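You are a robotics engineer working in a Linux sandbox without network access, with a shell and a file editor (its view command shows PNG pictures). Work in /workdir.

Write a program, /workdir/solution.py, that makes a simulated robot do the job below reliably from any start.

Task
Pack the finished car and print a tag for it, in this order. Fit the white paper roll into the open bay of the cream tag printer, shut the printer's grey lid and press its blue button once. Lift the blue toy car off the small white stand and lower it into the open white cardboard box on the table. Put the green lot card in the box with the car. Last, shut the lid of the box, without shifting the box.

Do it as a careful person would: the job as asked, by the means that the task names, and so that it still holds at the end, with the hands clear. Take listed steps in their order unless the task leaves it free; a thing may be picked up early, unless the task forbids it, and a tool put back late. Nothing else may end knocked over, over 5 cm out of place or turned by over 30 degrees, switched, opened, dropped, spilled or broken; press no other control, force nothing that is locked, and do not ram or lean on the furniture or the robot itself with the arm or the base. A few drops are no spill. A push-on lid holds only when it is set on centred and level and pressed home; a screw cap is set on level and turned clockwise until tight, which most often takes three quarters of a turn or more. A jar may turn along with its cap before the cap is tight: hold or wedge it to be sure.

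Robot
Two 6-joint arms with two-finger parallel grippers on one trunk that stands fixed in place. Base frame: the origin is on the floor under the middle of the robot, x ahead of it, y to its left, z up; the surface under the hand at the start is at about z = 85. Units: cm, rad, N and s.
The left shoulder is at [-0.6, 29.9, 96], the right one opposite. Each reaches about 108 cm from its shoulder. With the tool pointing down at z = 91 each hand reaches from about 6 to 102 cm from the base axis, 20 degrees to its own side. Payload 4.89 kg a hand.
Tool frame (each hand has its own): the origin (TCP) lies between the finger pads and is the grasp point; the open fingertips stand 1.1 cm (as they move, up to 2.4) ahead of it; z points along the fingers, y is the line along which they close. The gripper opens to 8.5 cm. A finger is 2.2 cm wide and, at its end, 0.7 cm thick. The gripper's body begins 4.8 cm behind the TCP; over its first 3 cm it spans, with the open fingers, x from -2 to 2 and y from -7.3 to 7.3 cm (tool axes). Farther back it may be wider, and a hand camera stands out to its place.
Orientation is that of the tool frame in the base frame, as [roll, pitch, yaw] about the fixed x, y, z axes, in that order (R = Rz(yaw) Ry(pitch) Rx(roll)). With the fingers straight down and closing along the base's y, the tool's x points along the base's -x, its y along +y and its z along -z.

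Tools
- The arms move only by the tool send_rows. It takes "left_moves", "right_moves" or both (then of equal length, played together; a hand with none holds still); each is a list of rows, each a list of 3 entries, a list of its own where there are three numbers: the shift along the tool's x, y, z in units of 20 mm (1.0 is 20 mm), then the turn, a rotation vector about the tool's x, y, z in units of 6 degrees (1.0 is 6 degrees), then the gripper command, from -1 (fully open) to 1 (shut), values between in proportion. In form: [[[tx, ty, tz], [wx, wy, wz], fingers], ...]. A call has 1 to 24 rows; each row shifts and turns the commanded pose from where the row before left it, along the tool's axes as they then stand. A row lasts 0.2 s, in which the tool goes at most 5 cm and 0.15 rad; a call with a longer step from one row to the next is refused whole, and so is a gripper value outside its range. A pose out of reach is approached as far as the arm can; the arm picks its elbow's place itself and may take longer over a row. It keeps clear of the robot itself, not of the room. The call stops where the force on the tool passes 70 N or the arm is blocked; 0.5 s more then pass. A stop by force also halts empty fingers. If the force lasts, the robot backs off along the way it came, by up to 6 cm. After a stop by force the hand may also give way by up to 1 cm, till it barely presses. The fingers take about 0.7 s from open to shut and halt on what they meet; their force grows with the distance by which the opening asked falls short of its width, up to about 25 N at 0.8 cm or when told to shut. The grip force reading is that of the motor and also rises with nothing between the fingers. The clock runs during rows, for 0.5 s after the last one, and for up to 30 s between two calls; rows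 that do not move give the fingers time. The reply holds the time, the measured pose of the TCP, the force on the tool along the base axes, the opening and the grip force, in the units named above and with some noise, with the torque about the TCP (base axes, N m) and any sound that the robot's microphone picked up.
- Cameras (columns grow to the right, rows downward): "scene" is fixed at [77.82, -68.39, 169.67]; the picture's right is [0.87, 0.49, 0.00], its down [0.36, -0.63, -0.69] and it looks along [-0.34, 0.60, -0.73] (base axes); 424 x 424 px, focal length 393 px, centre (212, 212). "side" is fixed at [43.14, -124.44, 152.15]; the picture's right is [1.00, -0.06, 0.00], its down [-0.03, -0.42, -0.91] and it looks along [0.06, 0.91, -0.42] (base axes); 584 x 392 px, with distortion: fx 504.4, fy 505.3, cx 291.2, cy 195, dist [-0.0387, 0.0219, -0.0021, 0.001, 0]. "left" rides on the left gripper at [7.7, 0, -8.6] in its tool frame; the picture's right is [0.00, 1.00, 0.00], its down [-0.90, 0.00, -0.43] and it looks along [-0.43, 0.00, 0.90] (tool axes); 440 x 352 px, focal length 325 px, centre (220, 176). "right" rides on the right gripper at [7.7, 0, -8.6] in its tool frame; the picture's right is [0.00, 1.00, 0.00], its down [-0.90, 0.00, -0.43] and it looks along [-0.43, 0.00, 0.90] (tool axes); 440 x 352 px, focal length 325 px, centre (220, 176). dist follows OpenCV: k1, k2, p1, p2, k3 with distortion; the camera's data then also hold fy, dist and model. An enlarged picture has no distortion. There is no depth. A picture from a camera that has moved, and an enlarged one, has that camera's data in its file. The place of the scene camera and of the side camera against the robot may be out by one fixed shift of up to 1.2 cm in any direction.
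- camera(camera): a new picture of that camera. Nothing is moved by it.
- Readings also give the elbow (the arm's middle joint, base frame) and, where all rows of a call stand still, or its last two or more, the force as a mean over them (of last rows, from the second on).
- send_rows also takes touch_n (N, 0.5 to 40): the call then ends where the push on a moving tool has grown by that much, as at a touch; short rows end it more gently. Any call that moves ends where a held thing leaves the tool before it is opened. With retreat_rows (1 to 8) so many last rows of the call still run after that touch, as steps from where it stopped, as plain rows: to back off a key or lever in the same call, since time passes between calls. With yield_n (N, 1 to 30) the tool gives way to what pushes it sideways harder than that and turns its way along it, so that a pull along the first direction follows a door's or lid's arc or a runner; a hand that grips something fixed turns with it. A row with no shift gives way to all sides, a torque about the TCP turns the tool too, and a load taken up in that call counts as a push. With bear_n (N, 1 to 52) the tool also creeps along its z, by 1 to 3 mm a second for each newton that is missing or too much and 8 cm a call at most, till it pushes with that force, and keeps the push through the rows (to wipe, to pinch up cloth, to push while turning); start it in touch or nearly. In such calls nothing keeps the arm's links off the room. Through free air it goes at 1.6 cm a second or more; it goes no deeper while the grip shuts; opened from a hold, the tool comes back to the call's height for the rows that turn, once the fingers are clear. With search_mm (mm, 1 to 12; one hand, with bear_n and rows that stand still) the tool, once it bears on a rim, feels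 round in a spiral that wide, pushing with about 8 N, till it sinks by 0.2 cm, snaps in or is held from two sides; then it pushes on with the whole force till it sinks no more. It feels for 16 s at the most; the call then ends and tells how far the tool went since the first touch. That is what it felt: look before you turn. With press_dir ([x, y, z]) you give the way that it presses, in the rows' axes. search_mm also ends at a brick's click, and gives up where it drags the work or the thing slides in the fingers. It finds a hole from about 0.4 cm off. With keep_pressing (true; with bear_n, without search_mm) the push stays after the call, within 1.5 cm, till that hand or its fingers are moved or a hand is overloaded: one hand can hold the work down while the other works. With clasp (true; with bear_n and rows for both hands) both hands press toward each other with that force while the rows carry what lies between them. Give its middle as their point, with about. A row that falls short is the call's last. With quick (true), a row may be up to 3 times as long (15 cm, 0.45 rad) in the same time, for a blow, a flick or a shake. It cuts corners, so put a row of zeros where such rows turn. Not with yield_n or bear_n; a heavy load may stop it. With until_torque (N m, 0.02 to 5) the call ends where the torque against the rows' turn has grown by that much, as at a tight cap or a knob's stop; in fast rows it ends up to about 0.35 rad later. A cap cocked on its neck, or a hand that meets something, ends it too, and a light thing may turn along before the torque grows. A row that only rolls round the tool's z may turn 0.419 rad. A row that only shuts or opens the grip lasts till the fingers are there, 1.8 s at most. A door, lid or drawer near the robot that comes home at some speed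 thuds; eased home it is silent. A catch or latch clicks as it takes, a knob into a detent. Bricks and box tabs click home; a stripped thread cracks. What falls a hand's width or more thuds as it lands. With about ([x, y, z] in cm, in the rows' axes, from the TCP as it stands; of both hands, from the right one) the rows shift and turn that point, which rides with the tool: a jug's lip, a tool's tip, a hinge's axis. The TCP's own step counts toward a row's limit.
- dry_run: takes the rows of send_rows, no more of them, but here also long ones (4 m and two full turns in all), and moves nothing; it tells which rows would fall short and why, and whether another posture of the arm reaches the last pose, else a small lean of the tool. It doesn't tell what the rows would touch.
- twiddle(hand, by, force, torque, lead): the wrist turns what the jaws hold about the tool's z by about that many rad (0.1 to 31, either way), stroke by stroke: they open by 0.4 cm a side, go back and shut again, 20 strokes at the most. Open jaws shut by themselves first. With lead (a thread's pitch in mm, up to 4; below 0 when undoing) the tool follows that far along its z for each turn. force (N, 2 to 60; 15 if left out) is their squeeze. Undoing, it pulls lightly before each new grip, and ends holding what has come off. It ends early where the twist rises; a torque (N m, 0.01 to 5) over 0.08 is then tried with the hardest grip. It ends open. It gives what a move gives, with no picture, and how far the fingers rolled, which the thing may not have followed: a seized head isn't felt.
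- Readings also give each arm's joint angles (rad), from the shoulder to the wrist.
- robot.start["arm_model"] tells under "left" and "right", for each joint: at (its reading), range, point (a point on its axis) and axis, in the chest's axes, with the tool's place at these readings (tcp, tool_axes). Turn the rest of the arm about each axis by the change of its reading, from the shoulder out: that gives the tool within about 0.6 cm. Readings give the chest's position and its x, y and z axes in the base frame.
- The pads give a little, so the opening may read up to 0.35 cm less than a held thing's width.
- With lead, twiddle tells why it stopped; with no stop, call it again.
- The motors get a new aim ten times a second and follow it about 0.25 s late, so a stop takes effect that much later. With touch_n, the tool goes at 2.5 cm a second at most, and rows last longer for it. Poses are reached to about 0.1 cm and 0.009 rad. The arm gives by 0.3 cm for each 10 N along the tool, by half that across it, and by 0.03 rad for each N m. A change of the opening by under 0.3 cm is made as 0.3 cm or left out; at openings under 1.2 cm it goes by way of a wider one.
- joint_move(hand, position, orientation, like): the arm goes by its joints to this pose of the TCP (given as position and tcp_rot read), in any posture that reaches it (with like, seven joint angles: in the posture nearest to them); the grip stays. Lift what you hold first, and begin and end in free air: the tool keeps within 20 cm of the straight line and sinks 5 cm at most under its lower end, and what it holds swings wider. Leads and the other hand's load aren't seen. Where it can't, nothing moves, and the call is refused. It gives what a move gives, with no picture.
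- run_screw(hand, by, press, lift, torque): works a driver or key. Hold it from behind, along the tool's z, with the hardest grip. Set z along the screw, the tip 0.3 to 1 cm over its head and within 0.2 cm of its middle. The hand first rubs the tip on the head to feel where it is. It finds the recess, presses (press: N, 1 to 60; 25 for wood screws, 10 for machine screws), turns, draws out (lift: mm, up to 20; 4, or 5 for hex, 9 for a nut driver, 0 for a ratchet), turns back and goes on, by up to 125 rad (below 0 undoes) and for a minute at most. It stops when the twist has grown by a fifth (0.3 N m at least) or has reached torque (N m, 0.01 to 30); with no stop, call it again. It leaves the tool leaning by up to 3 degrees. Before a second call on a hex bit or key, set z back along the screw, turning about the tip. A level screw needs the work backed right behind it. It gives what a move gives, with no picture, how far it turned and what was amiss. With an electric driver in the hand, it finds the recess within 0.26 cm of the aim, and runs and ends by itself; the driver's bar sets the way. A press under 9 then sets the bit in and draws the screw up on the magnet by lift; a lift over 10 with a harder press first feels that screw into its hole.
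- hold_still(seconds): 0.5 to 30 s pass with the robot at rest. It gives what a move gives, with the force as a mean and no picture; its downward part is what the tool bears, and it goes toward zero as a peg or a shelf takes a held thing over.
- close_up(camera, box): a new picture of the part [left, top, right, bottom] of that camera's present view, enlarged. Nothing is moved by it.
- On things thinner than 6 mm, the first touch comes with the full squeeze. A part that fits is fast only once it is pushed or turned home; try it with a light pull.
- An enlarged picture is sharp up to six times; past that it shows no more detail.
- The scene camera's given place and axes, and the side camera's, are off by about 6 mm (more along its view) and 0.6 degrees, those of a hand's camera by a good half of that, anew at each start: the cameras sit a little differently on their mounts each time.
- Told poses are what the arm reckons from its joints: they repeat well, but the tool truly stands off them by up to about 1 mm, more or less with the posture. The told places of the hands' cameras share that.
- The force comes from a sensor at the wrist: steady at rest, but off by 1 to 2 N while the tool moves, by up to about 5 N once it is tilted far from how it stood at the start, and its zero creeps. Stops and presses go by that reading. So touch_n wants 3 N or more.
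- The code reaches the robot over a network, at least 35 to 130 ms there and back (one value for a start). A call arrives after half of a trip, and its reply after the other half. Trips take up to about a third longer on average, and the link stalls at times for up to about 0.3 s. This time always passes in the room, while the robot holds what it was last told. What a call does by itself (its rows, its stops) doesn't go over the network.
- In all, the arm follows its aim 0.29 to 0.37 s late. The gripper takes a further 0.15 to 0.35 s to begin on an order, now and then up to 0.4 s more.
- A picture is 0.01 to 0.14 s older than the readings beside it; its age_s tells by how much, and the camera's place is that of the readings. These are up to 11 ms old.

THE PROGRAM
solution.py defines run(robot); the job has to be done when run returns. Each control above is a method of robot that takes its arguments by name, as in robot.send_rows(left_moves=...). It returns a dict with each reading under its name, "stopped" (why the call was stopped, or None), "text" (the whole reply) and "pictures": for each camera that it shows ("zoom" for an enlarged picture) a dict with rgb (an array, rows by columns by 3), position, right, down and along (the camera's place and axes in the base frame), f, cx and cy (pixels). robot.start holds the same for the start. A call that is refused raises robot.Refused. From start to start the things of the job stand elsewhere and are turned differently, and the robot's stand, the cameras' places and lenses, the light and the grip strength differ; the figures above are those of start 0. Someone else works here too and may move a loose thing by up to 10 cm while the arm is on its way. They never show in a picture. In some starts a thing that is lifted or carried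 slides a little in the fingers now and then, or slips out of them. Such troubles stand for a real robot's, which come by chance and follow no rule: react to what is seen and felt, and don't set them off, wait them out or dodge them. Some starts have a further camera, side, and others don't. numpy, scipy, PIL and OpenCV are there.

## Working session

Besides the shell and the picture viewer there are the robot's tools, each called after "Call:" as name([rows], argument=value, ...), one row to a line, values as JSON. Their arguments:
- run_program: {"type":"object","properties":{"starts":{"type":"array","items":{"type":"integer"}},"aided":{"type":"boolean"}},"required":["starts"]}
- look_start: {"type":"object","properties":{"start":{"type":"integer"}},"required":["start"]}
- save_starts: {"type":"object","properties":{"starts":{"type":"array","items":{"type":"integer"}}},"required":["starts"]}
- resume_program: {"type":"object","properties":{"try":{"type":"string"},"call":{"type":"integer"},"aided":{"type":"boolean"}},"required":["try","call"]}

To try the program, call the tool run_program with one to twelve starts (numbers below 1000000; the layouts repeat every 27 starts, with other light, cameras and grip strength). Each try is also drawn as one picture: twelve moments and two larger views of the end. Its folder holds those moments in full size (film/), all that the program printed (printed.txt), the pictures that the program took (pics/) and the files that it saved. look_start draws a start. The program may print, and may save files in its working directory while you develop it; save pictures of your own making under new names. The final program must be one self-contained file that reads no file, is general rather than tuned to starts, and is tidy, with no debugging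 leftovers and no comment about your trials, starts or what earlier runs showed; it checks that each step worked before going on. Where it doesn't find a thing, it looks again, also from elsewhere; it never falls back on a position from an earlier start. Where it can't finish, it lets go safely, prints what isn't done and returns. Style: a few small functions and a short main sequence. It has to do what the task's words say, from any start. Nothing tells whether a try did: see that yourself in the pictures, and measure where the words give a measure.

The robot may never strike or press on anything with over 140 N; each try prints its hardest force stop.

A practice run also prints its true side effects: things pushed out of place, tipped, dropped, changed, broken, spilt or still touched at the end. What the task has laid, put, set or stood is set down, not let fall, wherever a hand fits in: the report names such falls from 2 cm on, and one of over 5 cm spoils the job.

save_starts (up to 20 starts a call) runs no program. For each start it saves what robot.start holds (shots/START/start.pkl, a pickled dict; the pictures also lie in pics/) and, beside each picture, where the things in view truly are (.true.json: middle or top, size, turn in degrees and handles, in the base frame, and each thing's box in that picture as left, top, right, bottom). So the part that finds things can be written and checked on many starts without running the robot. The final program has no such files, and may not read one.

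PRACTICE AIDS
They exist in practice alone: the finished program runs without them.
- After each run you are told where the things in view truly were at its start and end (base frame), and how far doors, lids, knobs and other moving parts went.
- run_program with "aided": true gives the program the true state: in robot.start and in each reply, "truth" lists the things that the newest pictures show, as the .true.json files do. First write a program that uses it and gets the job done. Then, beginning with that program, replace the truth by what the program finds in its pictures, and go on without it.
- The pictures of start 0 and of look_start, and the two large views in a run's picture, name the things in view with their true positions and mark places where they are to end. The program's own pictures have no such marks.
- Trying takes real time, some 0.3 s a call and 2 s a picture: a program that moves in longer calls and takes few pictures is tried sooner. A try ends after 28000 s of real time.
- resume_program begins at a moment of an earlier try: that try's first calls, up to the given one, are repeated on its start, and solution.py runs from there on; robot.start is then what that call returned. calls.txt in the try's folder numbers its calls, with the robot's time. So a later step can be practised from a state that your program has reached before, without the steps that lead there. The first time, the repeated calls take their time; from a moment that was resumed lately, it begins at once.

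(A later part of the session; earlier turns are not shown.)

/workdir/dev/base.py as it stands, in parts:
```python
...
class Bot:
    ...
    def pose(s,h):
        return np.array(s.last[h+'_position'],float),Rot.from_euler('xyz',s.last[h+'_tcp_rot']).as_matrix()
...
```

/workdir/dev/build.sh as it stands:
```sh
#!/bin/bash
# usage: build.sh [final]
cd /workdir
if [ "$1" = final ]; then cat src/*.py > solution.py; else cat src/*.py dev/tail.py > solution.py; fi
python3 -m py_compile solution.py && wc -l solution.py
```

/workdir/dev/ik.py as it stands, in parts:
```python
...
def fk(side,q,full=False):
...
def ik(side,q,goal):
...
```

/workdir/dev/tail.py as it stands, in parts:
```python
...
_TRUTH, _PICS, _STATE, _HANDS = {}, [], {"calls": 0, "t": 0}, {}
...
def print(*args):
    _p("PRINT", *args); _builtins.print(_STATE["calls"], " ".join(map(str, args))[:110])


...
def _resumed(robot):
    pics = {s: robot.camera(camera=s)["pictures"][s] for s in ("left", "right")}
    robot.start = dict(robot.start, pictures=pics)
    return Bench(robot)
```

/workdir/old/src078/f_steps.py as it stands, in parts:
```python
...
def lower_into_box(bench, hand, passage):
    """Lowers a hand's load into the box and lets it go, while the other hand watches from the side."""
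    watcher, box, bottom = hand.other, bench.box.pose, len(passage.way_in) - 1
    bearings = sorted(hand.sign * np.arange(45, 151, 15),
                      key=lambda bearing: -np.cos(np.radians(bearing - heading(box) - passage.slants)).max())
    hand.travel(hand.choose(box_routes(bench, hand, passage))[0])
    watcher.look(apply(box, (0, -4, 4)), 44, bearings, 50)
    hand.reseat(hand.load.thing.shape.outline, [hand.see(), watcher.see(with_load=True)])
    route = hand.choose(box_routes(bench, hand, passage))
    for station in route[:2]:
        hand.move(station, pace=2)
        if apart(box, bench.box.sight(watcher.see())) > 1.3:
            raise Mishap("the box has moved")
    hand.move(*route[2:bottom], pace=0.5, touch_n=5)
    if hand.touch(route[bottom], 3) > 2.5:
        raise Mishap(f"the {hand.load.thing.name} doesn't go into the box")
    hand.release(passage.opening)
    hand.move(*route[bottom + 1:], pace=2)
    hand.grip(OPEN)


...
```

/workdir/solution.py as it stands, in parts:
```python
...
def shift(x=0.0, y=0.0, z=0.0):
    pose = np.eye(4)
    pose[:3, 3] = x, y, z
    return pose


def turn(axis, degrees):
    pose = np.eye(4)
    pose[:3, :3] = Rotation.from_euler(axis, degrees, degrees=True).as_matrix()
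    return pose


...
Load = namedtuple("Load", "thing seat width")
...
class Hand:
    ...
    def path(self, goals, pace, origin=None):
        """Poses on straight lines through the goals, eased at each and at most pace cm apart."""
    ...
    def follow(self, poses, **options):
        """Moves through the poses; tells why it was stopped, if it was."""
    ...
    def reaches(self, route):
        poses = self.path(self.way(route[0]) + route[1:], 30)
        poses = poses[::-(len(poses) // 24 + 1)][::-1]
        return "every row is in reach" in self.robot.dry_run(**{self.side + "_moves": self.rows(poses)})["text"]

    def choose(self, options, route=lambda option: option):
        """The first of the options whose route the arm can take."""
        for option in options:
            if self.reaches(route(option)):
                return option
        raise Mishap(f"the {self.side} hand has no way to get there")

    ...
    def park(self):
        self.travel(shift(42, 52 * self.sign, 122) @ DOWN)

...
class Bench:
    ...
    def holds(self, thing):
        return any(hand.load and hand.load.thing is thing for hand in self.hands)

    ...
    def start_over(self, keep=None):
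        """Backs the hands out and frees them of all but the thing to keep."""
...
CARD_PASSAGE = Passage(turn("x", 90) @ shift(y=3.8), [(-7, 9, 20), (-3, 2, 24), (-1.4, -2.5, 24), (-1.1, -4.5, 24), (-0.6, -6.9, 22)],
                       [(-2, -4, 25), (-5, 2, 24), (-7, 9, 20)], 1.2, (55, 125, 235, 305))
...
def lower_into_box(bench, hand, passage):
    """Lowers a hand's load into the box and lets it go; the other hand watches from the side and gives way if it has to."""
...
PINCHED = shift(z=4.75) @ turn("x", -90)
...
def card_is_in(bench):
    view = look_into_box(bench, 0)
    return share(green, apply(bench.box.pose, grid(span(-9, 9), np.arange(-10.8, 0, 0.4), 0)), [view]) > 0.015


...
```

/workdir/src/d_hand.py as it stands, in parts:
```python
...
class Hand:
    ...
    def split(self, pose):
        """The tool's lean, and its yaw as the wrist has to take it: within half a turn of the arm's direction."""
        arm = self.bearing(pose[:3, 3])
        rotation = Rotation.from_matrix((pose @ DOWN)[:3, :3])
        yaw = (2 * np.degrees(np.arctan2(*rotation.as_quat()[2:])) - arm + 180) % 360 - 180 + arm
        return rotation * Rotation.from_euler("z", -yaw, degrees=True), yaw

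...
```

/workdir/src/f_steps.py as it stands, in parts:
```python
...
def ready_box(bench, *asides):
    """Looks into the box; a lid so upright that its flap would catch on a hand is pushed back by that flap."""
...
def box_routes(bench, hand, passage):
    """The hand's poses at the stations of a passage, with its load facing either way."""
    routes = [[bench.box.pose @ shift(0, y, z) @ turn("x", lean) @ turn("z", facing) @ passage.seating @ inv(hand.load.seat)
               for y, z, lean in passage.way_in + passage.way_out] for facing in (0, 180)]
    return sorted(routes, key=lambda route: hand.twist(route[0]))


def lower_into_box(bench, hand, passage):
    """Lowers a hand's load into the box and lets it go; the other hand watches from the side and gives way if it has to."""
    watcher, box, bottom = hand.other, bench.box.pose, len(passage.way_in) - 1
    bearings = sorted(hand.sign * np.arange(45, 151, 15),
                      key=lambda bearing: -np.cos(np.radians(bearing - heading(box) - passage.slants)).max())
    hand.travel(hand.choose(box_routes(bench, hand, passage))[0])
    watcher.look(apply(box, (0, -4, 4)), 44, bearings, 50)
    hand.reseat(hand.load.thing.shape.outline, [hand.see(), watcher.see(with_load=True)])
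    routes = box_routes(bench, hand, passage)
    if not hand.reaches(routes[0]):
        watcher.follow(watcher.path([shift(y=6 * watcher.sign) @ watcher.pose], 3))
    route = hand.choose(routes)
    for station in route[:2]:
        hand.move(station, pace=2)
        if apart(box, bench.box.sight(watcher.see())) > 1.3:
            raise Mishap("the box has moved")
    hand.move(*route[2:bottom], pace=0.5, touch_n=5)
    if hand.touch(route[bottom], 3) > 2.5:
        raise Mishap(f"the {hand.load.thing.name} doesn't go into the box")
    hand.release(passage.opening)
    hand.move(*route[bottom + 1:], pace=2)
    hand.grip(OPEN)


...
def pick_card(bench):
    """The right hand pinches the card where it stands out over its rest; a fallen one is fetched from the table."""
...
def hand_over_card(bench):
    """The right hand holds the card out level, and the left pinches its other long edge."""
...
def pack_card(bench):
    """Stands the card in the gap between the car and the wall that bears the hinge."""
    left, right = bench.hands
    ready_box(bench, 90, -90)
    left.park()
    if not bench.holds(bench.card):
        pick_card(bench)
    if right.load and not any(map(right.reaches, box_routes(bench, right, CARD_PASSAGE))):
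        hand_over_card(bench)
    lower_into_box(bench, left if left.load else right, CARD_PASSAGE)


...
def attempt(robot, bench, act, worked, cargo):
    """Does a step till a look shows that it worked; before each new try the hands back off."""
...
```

```bash
cd /workdir && grep -v "SEAT\|TRUTH" runs/087_start1105/log.txt | cut -c1-200
```

```text
[7] DRY left hand would fall short: row 10, 11, 12, 13, 14, 15, 16 (row 10: the arm would meet the other arm; short by 0.9 cm and 0.105 rad; no clear posture reaches the last pose from here; it does w
[8] DRY left hand would fall short: row 11, 12, 13, 14, 15, 16, 17, 18 (row 11: the arm would meet the other arm; short by 1.4 cm and 0.157 rad; no clear posture reaches the last pose from here; it do
[9] DRY left hand would fall short: row 11, 12, 13, 14, 15 (row 11: the arm would meet the other arm; short by 1.0 cm and 0.157 rad; no clear posture reaches the last pose from here; it does with the 
[10] DRY left hand would fall short: row 12, 13, 14 (row 12: the arm would meet the other arm; short by 0.8 cm and 0.035 rad; no clear posture reaches the last pose from here; it does with the tool tu
[16] reseat card q 0.67 by [0.04 0.   0.21] pivot 1.1 middle err [-0.05  0.03 -0.1 ] tilt 70 true 70
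[20] lower_into_box (other 0.60) box q 0.60 at [47.51 29.45 93.7 ] -80 err [0.33 0.03 0.  ] -0.0
[22] lower_into_box (other 0.58) box q 0.62 at [47.5 29.6 93.7] -79 err [ 0.18  0.05 -0.  ] 1.3
[24] touch short 0.04
[33] check (other 0.00) box q 0.73 at [47.41 29.77 93.7 ] -80 err [-0.   -0.01  0.  ] 0.4
[33] BOXMEAN1 lid 100.0 true 100.3 box q 0.00 at [47.41 29.77 93.7 ] -80 err [-0.   -0.01  0.  ] 0.4
[33] share green 0.12
[33] PRINT left [ 49.44  51.35 121.35] card in True
[33] end t 368.2
```

```bash
cd /workdir && cat > dev/exp_reach.py <<'E'


def _go(robot):
    bench = _resumed(robot)
    right, left = bench.right, bench.left
    _HANDS.update(left=left, right=right)
    bench.box.pose = shift(47.4, 29.75, 93.7) @ turn("z", -80)
    right.opening = 0
    right.load = Load(bench.card, PINCHED, 0)
    right.travel = lambda *a: None
    right.reseat = lambda *a: None
    left.look = lambda *a: None
    lower_into_box(bench, right, CARD_PASSAGE)
    del left.look, right.travel
    print("left", left.pose[:3, 3].copy(), "card in", card_is_in(bench))


_run = _go
E
cat src/*.py dev/tail.py dev/exp_reach.py > solution.py
```

```text
(no output)
```

Call:
resume_program(try="084_start1105", call=161, aided=true)

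```text
start 1105: the program ran to its end; ended at 334 s after 12 calls; force stops 0; side effects: card is still touched; picture: runs/088_start1105/film.png
truly, at the start (base frame, cm): tag roll middle [42.5, -9.9, 88.0], turned -11.0 degrees; printer lid middle [89.1, -20.5, 98.4], turned to 80.0 degrees (shut 0.0, open 105.0); print button middle [77.5, -23.9, 93.5], slid to -0.0 (shut 0.0, open 0.3); toy car middle [58.7, 39.2, 91.5], turned -35.0 degrees; toy box middle [42.0, 28.8, 89.3], turned -80.0 degrees; lot card middle [39.0, -32.0, 91.7], turned -90.0 degrees; box lid middle [48.5, 30.0, 99.8], turned to 100.0 degrees (shut 0.0, open 150.0); direction switch middle [61.6, -6.5, 103.9], slid to -0.5 (shut -0.5, open 0.5); cordless screwdriver middle [63.5, -6.5, 97.5], turned -90.0 degrees; tape measure middle [39.0, -32.0, 88.3], turned -90.0 degrees; spare wheel middle [55.7, -20.3, 86.0], turned -47.0 degrees; spare wheel middle [55.8, -16.5, 86.0], turned -82.0 degrees; parts tray middle [57.5, -19.5, 86.8], turned -88.0 degrees; spare wheel middle [59.3, -18.1, 86.0], turned -58.0 degrees; bonnet screw middle [56.8, 36.5, 92.3], turned -35.0 degrees; spare wheel middle [59.1, -22.2, 86.0], turned -71.0 degrees
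truly, at the end (base frame, cm): printer lid middle [85.1, -20.5, 93.9], turned to -0.0 degrees (shut 0.0, open 105.0); print button middle [77.5, -23.9, 93.5], slid to -0.0 (shut 0.0, open 0.3); toy car middle [41.5, 28.9, 88.9], turned 11.0 degrees; toy box middle [41.9, 28.8, 89.3], turned -80.0 degrees; lot card middle [39.6, 28.2, 106.0], turned 100.0 degrees; box lid middle [48.4, 30.0, 99.8], turned to 100.3 degrees (shut 0.0, open 150.0); car roof middle [41.1, 30.6, 91.5], turned 11.0 degrees; roof screw middle [41.0, 31.3, 91.6], turned 11.0 degrees; bonnet screw middle [42.1, 25.6, 89.7], turned 11.0 degrees; front right wheel middle [38.7, 23.4, 87.1], turned to 1.0 degrees (shut 0.0, open 360.0); rear right wheel middle [36.9, 33.2, 87.1], turned to -20.9 degrees (shut 0.0, open 360.0); car roof middle [56.0, 21.5, 85.3], turned -80.0 degrees; start button middle [61.9, 11.5, 88.7], slid to -0.0 (shut 0.0, open 0.3); stop button middle [61.9, 5.5, 88.7], slid to -0.0 (shut 0.0, open 0.3); direction switch middle [61.6, -6.5, 103.9], slid to -0.5 (shut -0.5, open 0.5); parts tray middle [53.2, -5.0, 86.2], turned -92.0 degrees
truly, parts that move: printer lid turns from 0 (shut) to 105 (open) degrees: 80 at the start, -0 to 80 on the way, -0 at the end; print button slides from 0 (shut) to 3 (open) mm: -0 at the start, -0 to -0 on the way, -0 at the end; box lid turns from 0 (shut) to 150 (open) degrees: 100 at the start, 100 to 100.3 on the way, 100.3 at the end; direction switch slides from -5 (shut) to 5 (open) mm: -5 at the start, -5 to -5 on the way, -5 at the end; front right wheel turns from 0 (shut) to 360 (open) degrees: 1 at the start, 1 to 1 on the way, 1 at the end; rear right wheel turns from 0 (shut) to 360 (open) degrees: -20.9 at the start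, -20.9 to -20.9 on the way, -20.9 at the end; start button slides from 0 (shut) to 3 (open) mm: -0 at the start, -0 to -0 on the way, -0 at the end; stop button slides from 0 (shut) to 3 (open) mm: -0 at the start, -0 to -0 on the way, -0 at the end
EXC 12 <run_path>.Mishap: the right hand has no way to get there
```

```bash
cd /workdir && grep -v "SEAT\|TRUTH" runs/088_start1105/log.txt | cut -c1-200
```

```text
[5] DRY right hand would fall short: row 10 (row 10: the arm would meet the other arm; short by 3.5 cm and 0.035 rad; another posture of the arm reaches the last pose)
[9] DRY right hand would fall short: row 10 (row 10: the arm would meet the other arm; short by 3.5 cm and 0.035 rad; another posture of the arm reaches the last pose)
[10] SHORT ['left hand out of reach, approached as far as the arm can: row 2 (row 2: the arm would meet the other arm; short by 2.9 cm and 0.0 rad)']
[11] DRY right hand would fall short: row 3, 4, 10 (row 3: the arm would meet the other arm; short by 2.7 cm and 0.0 rad; no clear posture reaches the last pose from here; it does with the tool turned
[12] DRY right hand would fall short: row 22 (row 22: the arm would meet the other arm; short by 3.3 cm and 0.017 rad; no clear posture reaches the last pose from here; it does with the tool turned by
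[12] Traceback (most recent call last):
  File "solution.py", line 1212, in run
    _run(_Spy(robot))
    ~~~~^^^^^^^^^^^^^
  File "solution.py", line 1235, in _go
    lower_into_box(bench, right, CARD_PASSAGE)
    ~~~~~~~~~~~~~~^^^^^^^^^^^^^^^^^^^^^^^^^^^^
  File "solution.py", line 862, in lower_into_box
    route = hand.choose(routes)
  File "solution.py", line 491, in choose
    raise Mishap(f"the {self.side} hand has no way to get there")
<run_path>.Mishap: the right hand has no way to get there

[12] end t 333.6
```

```bash
cd /workdir && sed -n 1,60p dev/ik.py; ls shots | head -3; ls runs/088_start1105/film | head -20
```

```text
# offline arm model (design aid)
import pickle,glob,sys
for f in sorted(glob.glob('/workdir/src/[a-d]_*.py')): exec(open(f).read())
np.set_printoptions(precision=1,suppress=True,linewidth=170)
M=pickle.load(open('/workdir/shots/0/start.pkl','rb'))['arm_model']
J=[0,1,3,4,5,6]
def fk(side,q,full=False):
    m=M[side]; T=shift(z=96); axes=[];pts=[]
    for j,a in zip(J,q):
        p=np.array(m['point'][j]); w=np.array(m['axis'][j]); w=w/np.linalg.norm(w)
        axes.append(T[:3,:3]@w); pts.append(apply(T,p))
        R=np.eye(4); R[:3,:3]=Rotation.from_rotvec(w*(a-m['at'][j])).as_matrix()
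        T=T@shift(*p)@R@shift(*-p)
    E=shift(*m['tcp']); E[:3,:3]=Rotation.from_matrix(np.transpose(m['tool_axes'])).as_matrix()
    return (T@E,np.array(axes),np.array(pts)) if full else T@E
def ik(side,q,goal):
    lo,hi=np.array([M[side]['range'][j] for j in J]).T
    for _ in range(25):
        T,w,p=fk(side,q,True)
        e=np.r_[(goal-T)[:3,3],20*Rotation.from_matrix(goal[:3,:3]@T[:3,:3].T).as_rotvec()]
        if abs(e).max()<0.02: break
        A=np.vstack([np.cross(w,T[:3,3]-p).T,20*w.T])
        d=np.linalg.solve(A.T@A+0.5*np.eye(6),A.T@e); q=np.clip(q+d*min(1,0.3/abs(d).max()),lo,hi)
    return q,abs(e).max()
class Sim(Hand):
    def __init__(s,side):
        s.side=side; s.sign=1 if side=='left' else -1; s.q=np.array([M[side]['at'][j] for j in J]); s.pose=fk(side,s.q); s.load=None; s.width=8.5
    def go(s,*goals,show=False):
        worst=0; Q=[]; low=999
        for P in s.path(list(goals),4):
            s.q,e=ik(s.side,s.q,P); worst=max(worst,e); Q.append(s.q); low=min(low,fk(s.side,s.q,True)[2][3:,2].min())
        s.pose=goals[-1]; Q=np.degrees(Q)
        if show: print(s.side,'err',round(worst,2),'q',Q[-1],'min',Q.min(0),'max',Q.max(0),'step',abs(np.diff(Q,axis=0)).max().round(1),'lowest wrist',round(low,1))
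        return worst
if __name__=='__main__':
    for z,yaw in (122,-135),(122,-125):
        r,l=Sim('right'),Sim('left')
        pick=shift(39,-37,91.7)@turn('z',-90)@shift(0,1.9,1.3)@turn('x',-72)@DOWN@shift(z=-2.4)
        r.go(*r.way(pick),show=True)
        give=shift(52,-16,z)@turn('z',yaw)@turn('x',-90)@DOWN
        r.go(*r.way(give),show=True); print(fk('right',r.q,True)[2])
        for flip in 'x','y':
            l=Sim('left'); l.go(*l.way(shift(42,52,122)@DOWN)); take=give@shift(z=9.5)@turn(flip,180)
            l.go(*l.way(take@shift(z=-7)),take,show=True); print(fk('left',l.q,True)[2].tolist().__len__(),fk('left',l.q,True)[2][2:])
            l.go(take@shift(z=-7)); l.go(*l.way(shift(42,10,116)@DOWN),show=True)
0
1
10
00_331s.png
01_331s.png
02_331s.png
03_331s.png
04_331s.png
05_331s.png
06_334s.png
07_334s.png
08_334s.png
09_334s.png
10_334s.png
11_334s.png
```

View /workdir/runs/086_start1105/film.png

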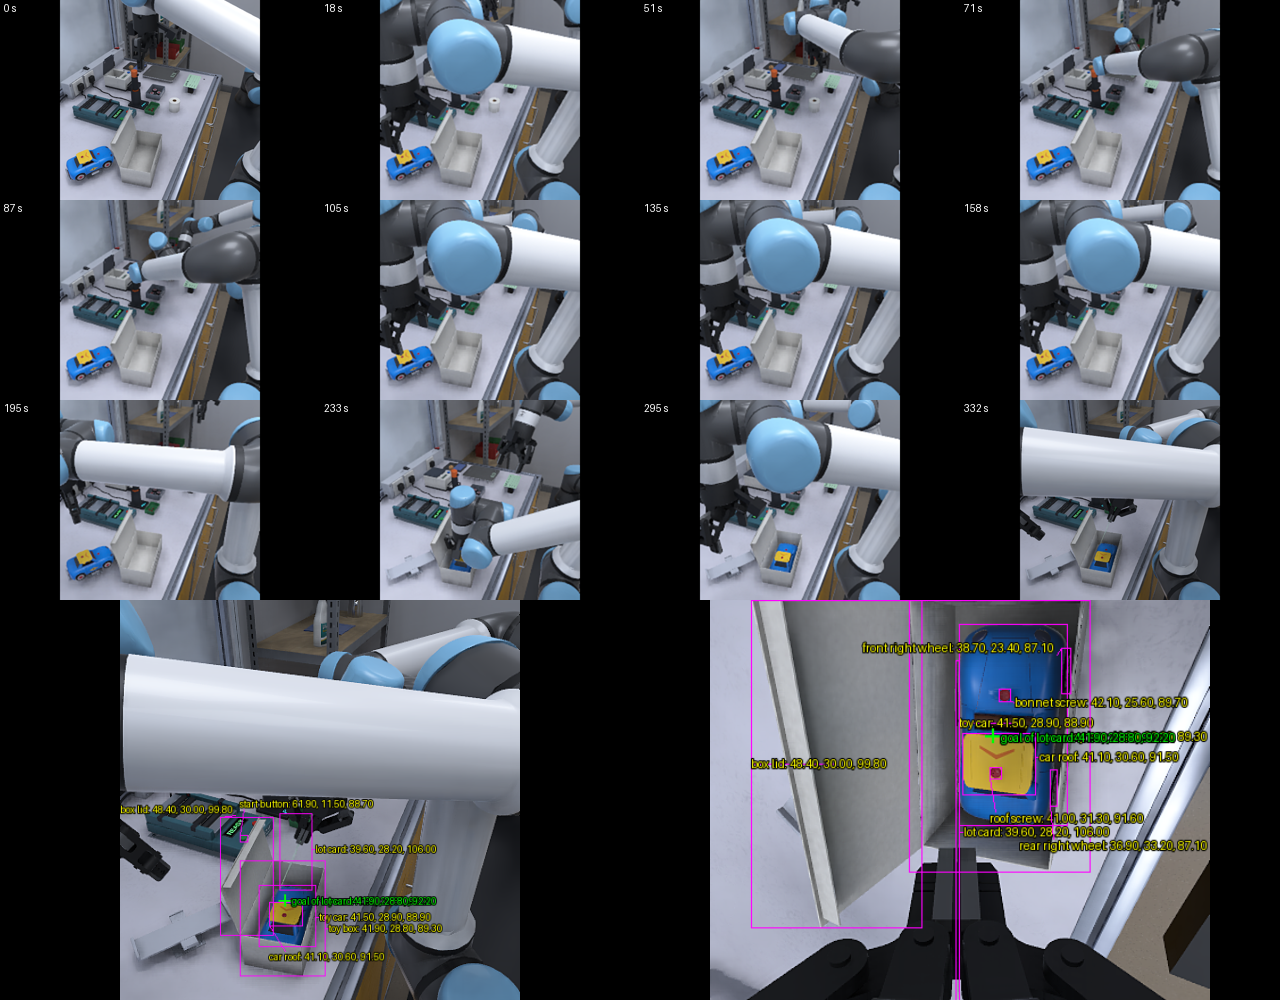

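```bash
cd /workdir && cat > dev/t_meet.py <<'E'
exec(open('/workdir/dev/ik.py').read().split("if __name__")[0])
ql=np.array([-0.667, 0.007, 1.349, 1.002, 1.319, -2.543]); qr=np.array([1.051, 0.555, 1.037, 1.82, 1.833, -0.733])
for s,q in ('left',ql),('right',qr):
    T,w,p=fk(s,q,True); print(s,T[:3,3]); print(p)
T=fk('left',ql)
for d in (0,6,0),(0,0,6),(6,0,0):
    q,e=ik('left',ql,shift(*d)@T); print(d,q,e); print(fk('left',q,True)[2])
E
python3 dev/t_meet.py
```

```text
left [ 49.3  51.4 121.4]
[[  6.   42.   96. ]
 [ 14.5  31.2  96. ]
 [  6.7  41.6 138.5]
 [ 36.8  65.3 146.9]
 [ 44.6  55.3 146.9]
 [ 50.9  57.1 134.3]]
right [ 37.9  28.  110.8]
[[  6.  -42.   96. ]
 [ -6.  -35.1  96. ]
 [ 16.5 -22.2 132.1]
 [ 36.   11.8 131.3]
 [ 25.   18.1 131.3]
 [ 33.1  27.2 124.1]]
(0, 6, 0) [-0.8  0.1  1.3  1.   1.4 -2.6] 0.002215029799089052
[[  6.   42.   96. ]
 [ 15.5  32.   96. ]
 [  8.8  43.6 138.4]
 [ 36.5  70.  147. ]
 [ 45.2  60.7 147. ]
 [ 50.9  63.1 134.3]]
(0, 0, 6) [-0.7  0.1  1.1  0.8  1.3 -2.5] 0.004097246548369071
[[  6.   42.   96. ]
 [ 14.5  31.2  96. ]
 [  8.1  42.8 138.4]
 [ 36.8  65.3 152.9]
 [ 44.6  55.3 152.9]
 [ 50.9  57.1 140.3]]
(6, 0, 0) [-0.6  0.1  1.2  1.   1.3 -2.5] 0.003947221579714721
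[[  6.   42.   96. ]
 [ 13.8  30.6  96. ]
 [ 11.4  44.8 138.1]
 [ 43.   66.3 146.7]
 [ 50.2  55.8 146.7]
 [ 56.9  57.1 134.3]]
```

```bash
cd /workdir && python3 - <<'E'
p='src/f_steps.py'; s=open(p).read()
new='''    route = hand.choose(box_routes(bench, hand, passage))
    for station in route[:2]:
'''
old='''    routes = box_routes(bench, hand, passage)
    if not hand.reaches(routes[0]):
        watcher.follow(watcher.path([shift(y=6 * watcher.sign) @ watcher.pose], 3))
    route = hand.choose(routes)
    for station in route[:2]:
'''
assert s.count(old)==1
s=s.replace(old,new)
new='''    """Lowers a hand's load into the box and lets it go, while the other hand watches from the side."""'''
old='''    """Lowers a hand's load into the box and lets it go; the other hand watches from the side and gives way if it has to."""'''
assert s.count(old)==1
s=s.replace(old,new)
open(p,'w').write(s)
E
cat src/*.py | md5sum
python3 - <<'E'
p='/workdir/src/f_steps.py'; s=open(p).read()
old='''    """Stands the card in the gap between the car and the wall that bears the hinge."""
    left, right = bench.hands
    ready_box(bench, 90, -90)
    left.park()
    if not bench.holds(bench.card):
        pick_card(bench)
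    if right.load and not any(map(right.reaches, box_routes(bench, right, CARD_PASSAGE))):
        hand_over_card(bench)
'''
new='''    """Stands the card in the gap between the car and the wall that bears the hinge; if the right hand can't, the left does."""
    def gets_there(hand):
        return any(map(hand.reaches, box_routes(bench, right, CARD_PASSAGE)))

    (left, right), again = bench.hands, bench.holds(bench.card)
    ready_box(bench, 90, -90)
    left.park()
    if not bench.holds(bench.card):
        pick_card(bench)
    if right.load and (again and gets_there(left) or not gets_there(right)):
        hand_over_card(bench)
'''
assert s.count(old)==1
open(p,'w').write(s.replace(old,new))
E
cat > dev/exp_reach.py <<'E'


def _go(robot):
    bench = _resumed(robot)
    right, left = bench.right, bench.left
    _HANDS.update(left=left, right=right)
    bench.box.pose = shift(47.4, 29.75, 93.7) @ turn("z", -80)
    right.opening = 0
    right.load = Load(bench.card, PINCHED, 0)
    bench.loose = [bench.card, bench.box]
    bench.start_over(keep=bench.card)
    print(attempt(robot, bench, pack_card, card_is_in, bench.card))
    print(attempt(robot, bench, shut_box, box_is_shut, None))
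    bench.start_over()


_run = _go
E
cat src/*.py dev/tail.py dev/exp_reach.py > solution.py
```

```text
0a7a2bc4fafb777d404e4e15dbfe7527  -
```

Call:
resume_program(try="084_start1105", call=161, aided=true)

```text
start 1105: the program ran to its end; ended at 507 s after 77 calls; force stops 0; side effects: none; picture: runs/089_start1105/film.png
truly, at the start (base frame, cm): tag roll middle [42.5, -9.9, 88.0], turned -11.0 degrees; printer lid middle [89.1, -20.5, 98.4], turned to 80.0 degrees (shut 0.0, open 105.0); print button middle [77.5, -23.9, 93.5], slid to -0.0 (shut 0.0, open 0.3); toy car middle [58.7, 39.2, 91.5], turned -35.0 degrees; toy box middle [42.0, 28.8, 89.3], turned -80.0 degrees; lot card middle [39.0, -32.0, 91.7], turned -90.0 degrees; box lid middle [48.5, 30.0, 99.8], turned to 100.0 degrees (shut 0.0, open 150.0); direction switch middle [61.6, -6.5, 103.9], slid to -0.5 (shut -0.5, open 0.5); cordless screwdriver middle [63.5, -6.5, 97.5], turned -90.0 degrees; tape measure middle [39.0, -32.0, 88.3], turned -90.0 degrees; spare wheel middle [55.7, -20.3, 86.0], turned -47.0 degrees; spare wheel middle [55.8, -16.5, 86.0], turned -82.0 degrees; parts tray middle [57.5, -19.5, 86.8], turned -88.0 degrees; spare wheel middle [59.3, -18.1, 86.0], turned -58.0 degrees; bonnet screw middle [56.8, 36.5, 92.3], turned -35.0 degrees; spare wheel middle [59.1, -22.2, 86.0], turned -71.0 degrees
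truly, at the end (base frame, cm): printer lid middle [85.1, -20.5, 93.9], turned to -0.0 degrees (shut 0.0, open 105.0); print button middle [77.5, -23.9, 93.5], slid to -0.0 (shut 0.0, open 0.3); toy car middle [41.1, 28.8, 88.9], turned 10.0 degrees; toy box middle [41.6, 28.7, 89.3], turned -80.0 degrees; lot card middle [45.3, 29.6, 88.9], turned -80.0 degrees; box lid middle [41.0, 28.6, 93.6], turned to -0.0 degrees (shut 0.0, open 150.0); car roof middle [40.8, 30.5, 91.5], turned 10.0 degrees; bench scale tare button middle [54.9, -49.0, 86.9], slid to -0.0 (shut 0.0, open 0.2); tape measure middle [39.0, -32.0, 88.3], turned -90.0 degrees; bench scale middle [63.5, -43.5, 85.9], turned -90.0 degrees
truly, parts that move: printer lid turns from 0 (shut) to 105 (open) degrees: 80 at the start, -0 to 80 on the way, -0 at the end; print button slides from 0 (shut) to 3 (open) mm: -0 at the start, -0 to -0 on the way, -0 at the end; box lid turns from 0 (shut) to 150 (open) degrees: 100 at the start, -0 to 100.4 on the way, -0 at the end; direction switch slides from -5 (shut) to 5 (open) mm: -5 at the start, -5 to -5 on the way, -5 at the end; front right wheel turns from 0 (shut) to 360 (open) degrees: 1 at the start, 0.1 to 1 on the way, 0.1 at the end; rear right wheel turns from 0 (shut) to 360 (open) degrees: -20.9 at the start, -21.7 to -20.9 on the way, -21.7 at the end; start button slides from 0 (shut) to 3 (open) mm: -0 at the start, -0 to -0 on the way, -0 at the end; stop button slides from 0 (shut) to 3 (open) mm: -0 at the start, -0 to -0 on the way, -0 at the end
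59 True
71 True
```

```bash
cd /workdir && cut -c1-170 runs/089_start1105/log.txt
```

```text
[5] t=337.6 SEAT lot card right [0.17 0.01 5.06] z 106.0 tilt 70 w 0.05 
[13] == pack_card t 355.3 cpu 0.8
[17] check (other 0.00) box q 0.74 at [47.23 29.83 93.7 ] -79 err [-0.09 -0.17  0.  ] 0.5
[21] check (other 0.00) box q 0.77 at [47.41 29.78 93.7 ] -79 err [-0.01 -0.01  0.  ] 0.7
[21] BOXMEAN2 lid 100.0 true 100.3 box q 0.00 at [47.32 29.81 93.7 ] -79 err [-0.05 -0.09  0.  ] 0.6
[32] t=412.0 SEAT lot card left [0.19 0.01 4.43] z 124.0 tilt 0 w 0.05 
[44] reseat card q 0.66 by [-0.04  0.   -1.3 ] pivot 0.0 middle err [-0.24 -0.01 -1.01] tilt 70 true 70
[47] lower_into_box (other 0.00) box q 0.72 at [48.19 30.37 93.7 ] -80 err [-0.46  0.87  0.  ] 0.3
[49] lower_into_box (other 0.32) box q 0.55 at [48.16 30.31 93.7 ] -80 err [-0.4   0.82  0.  ] 0.1
[51] t=451.5 send_rows stopped=stopped in row 7 (left hand): TOUCH [] w=0.05,8.48
[51] touch short 0.68
[52] t=452.9 TRUTH toy car [41.1, 28.8, 88.9] by 0.4 yaw 10.0 tilt 0 now None
[52] t=452.9 TRUTH toy box [41.6, 28.7, 89.3] by 0.3 yaw -80.0 tilt 0 now None
[52] t=452.9 TRUTH lot card [45.4, 29.6, 89.0] by 18.0 yaw -80.0 tilt 71 now None
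[52] t=452.9 TRUTH box lid [48.1, 29.9, 99.8] by 0.3 yaw None tilt None now 100.3
[53] t=456.6 TRUTH lot card [45.3, 29.6, 88.9] by 0.1 yaw -80.0 tilt 68 now None
[59] check (other 0.00) box q 0.77 at [47.03 29.77 93.7 ] -79 err [-0.11 -0.07  0.  ] 0.5
[59] BOXMEAN1 lid 100.0 true 100.4 box q 0.00 at [47.03 29.77 93.7 ] -79 err [-0.11 -0.07  0.  ] 0.5
[59] share green 0.12
[59] PRINT True
[59] == shut_box t 470.9 cpu 1.4
[59] room 2 of 2 inf
[64] t=486.8 TRUTH box lid [41.0, 28.6, 94.2] by 9.1 yaw None tilt None now 5.3
[66] t=489.9 TRUTH box lid [41.0, 28.6, 93.6] by 0.6 yaw None tilt None now -0.0
[66] t=489.9 send_rows stopped=stopped in row 8 (left hand): TOUCH ['heard: thud'] w=0.0,8.48
[66] touch short 1.01
[71] share pale 0.994
[71] share blue 0.0
[71] PRINT True
[77] end t 506.8
```

```bash
cd /workdir && dev/build.sh final && cp solution.py old/final090.py && diff old/final083.py solution.py; awk '{ if (length($0) > 140) print FILENAME": "FNR": "length($0) }' solution.py
```

```text
1041 solution.py
981,982c981,985
<     """Stands the card in the gap between the car and the wall that bears the hinge."""
<     left, right = bench.hands
---
>     """Stands the card in the gap between the car and the wall that bears the hinge; if the right hand can't, the left does."""
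>     def gets_there(hand):
>         return any(map(hand.reaches, box_routes(bench, right, CARD_PASSAGE)))
> 
>     (left, right), again = bench.hands, bench.holds(bench.card)
987c990
<     if right.load and not any(map(right.reaches, box_routes(bench, right, CARD_PASSAGE))):
---
>     if right.load and (again and gets_there(left) or not gets_there(right)):
```

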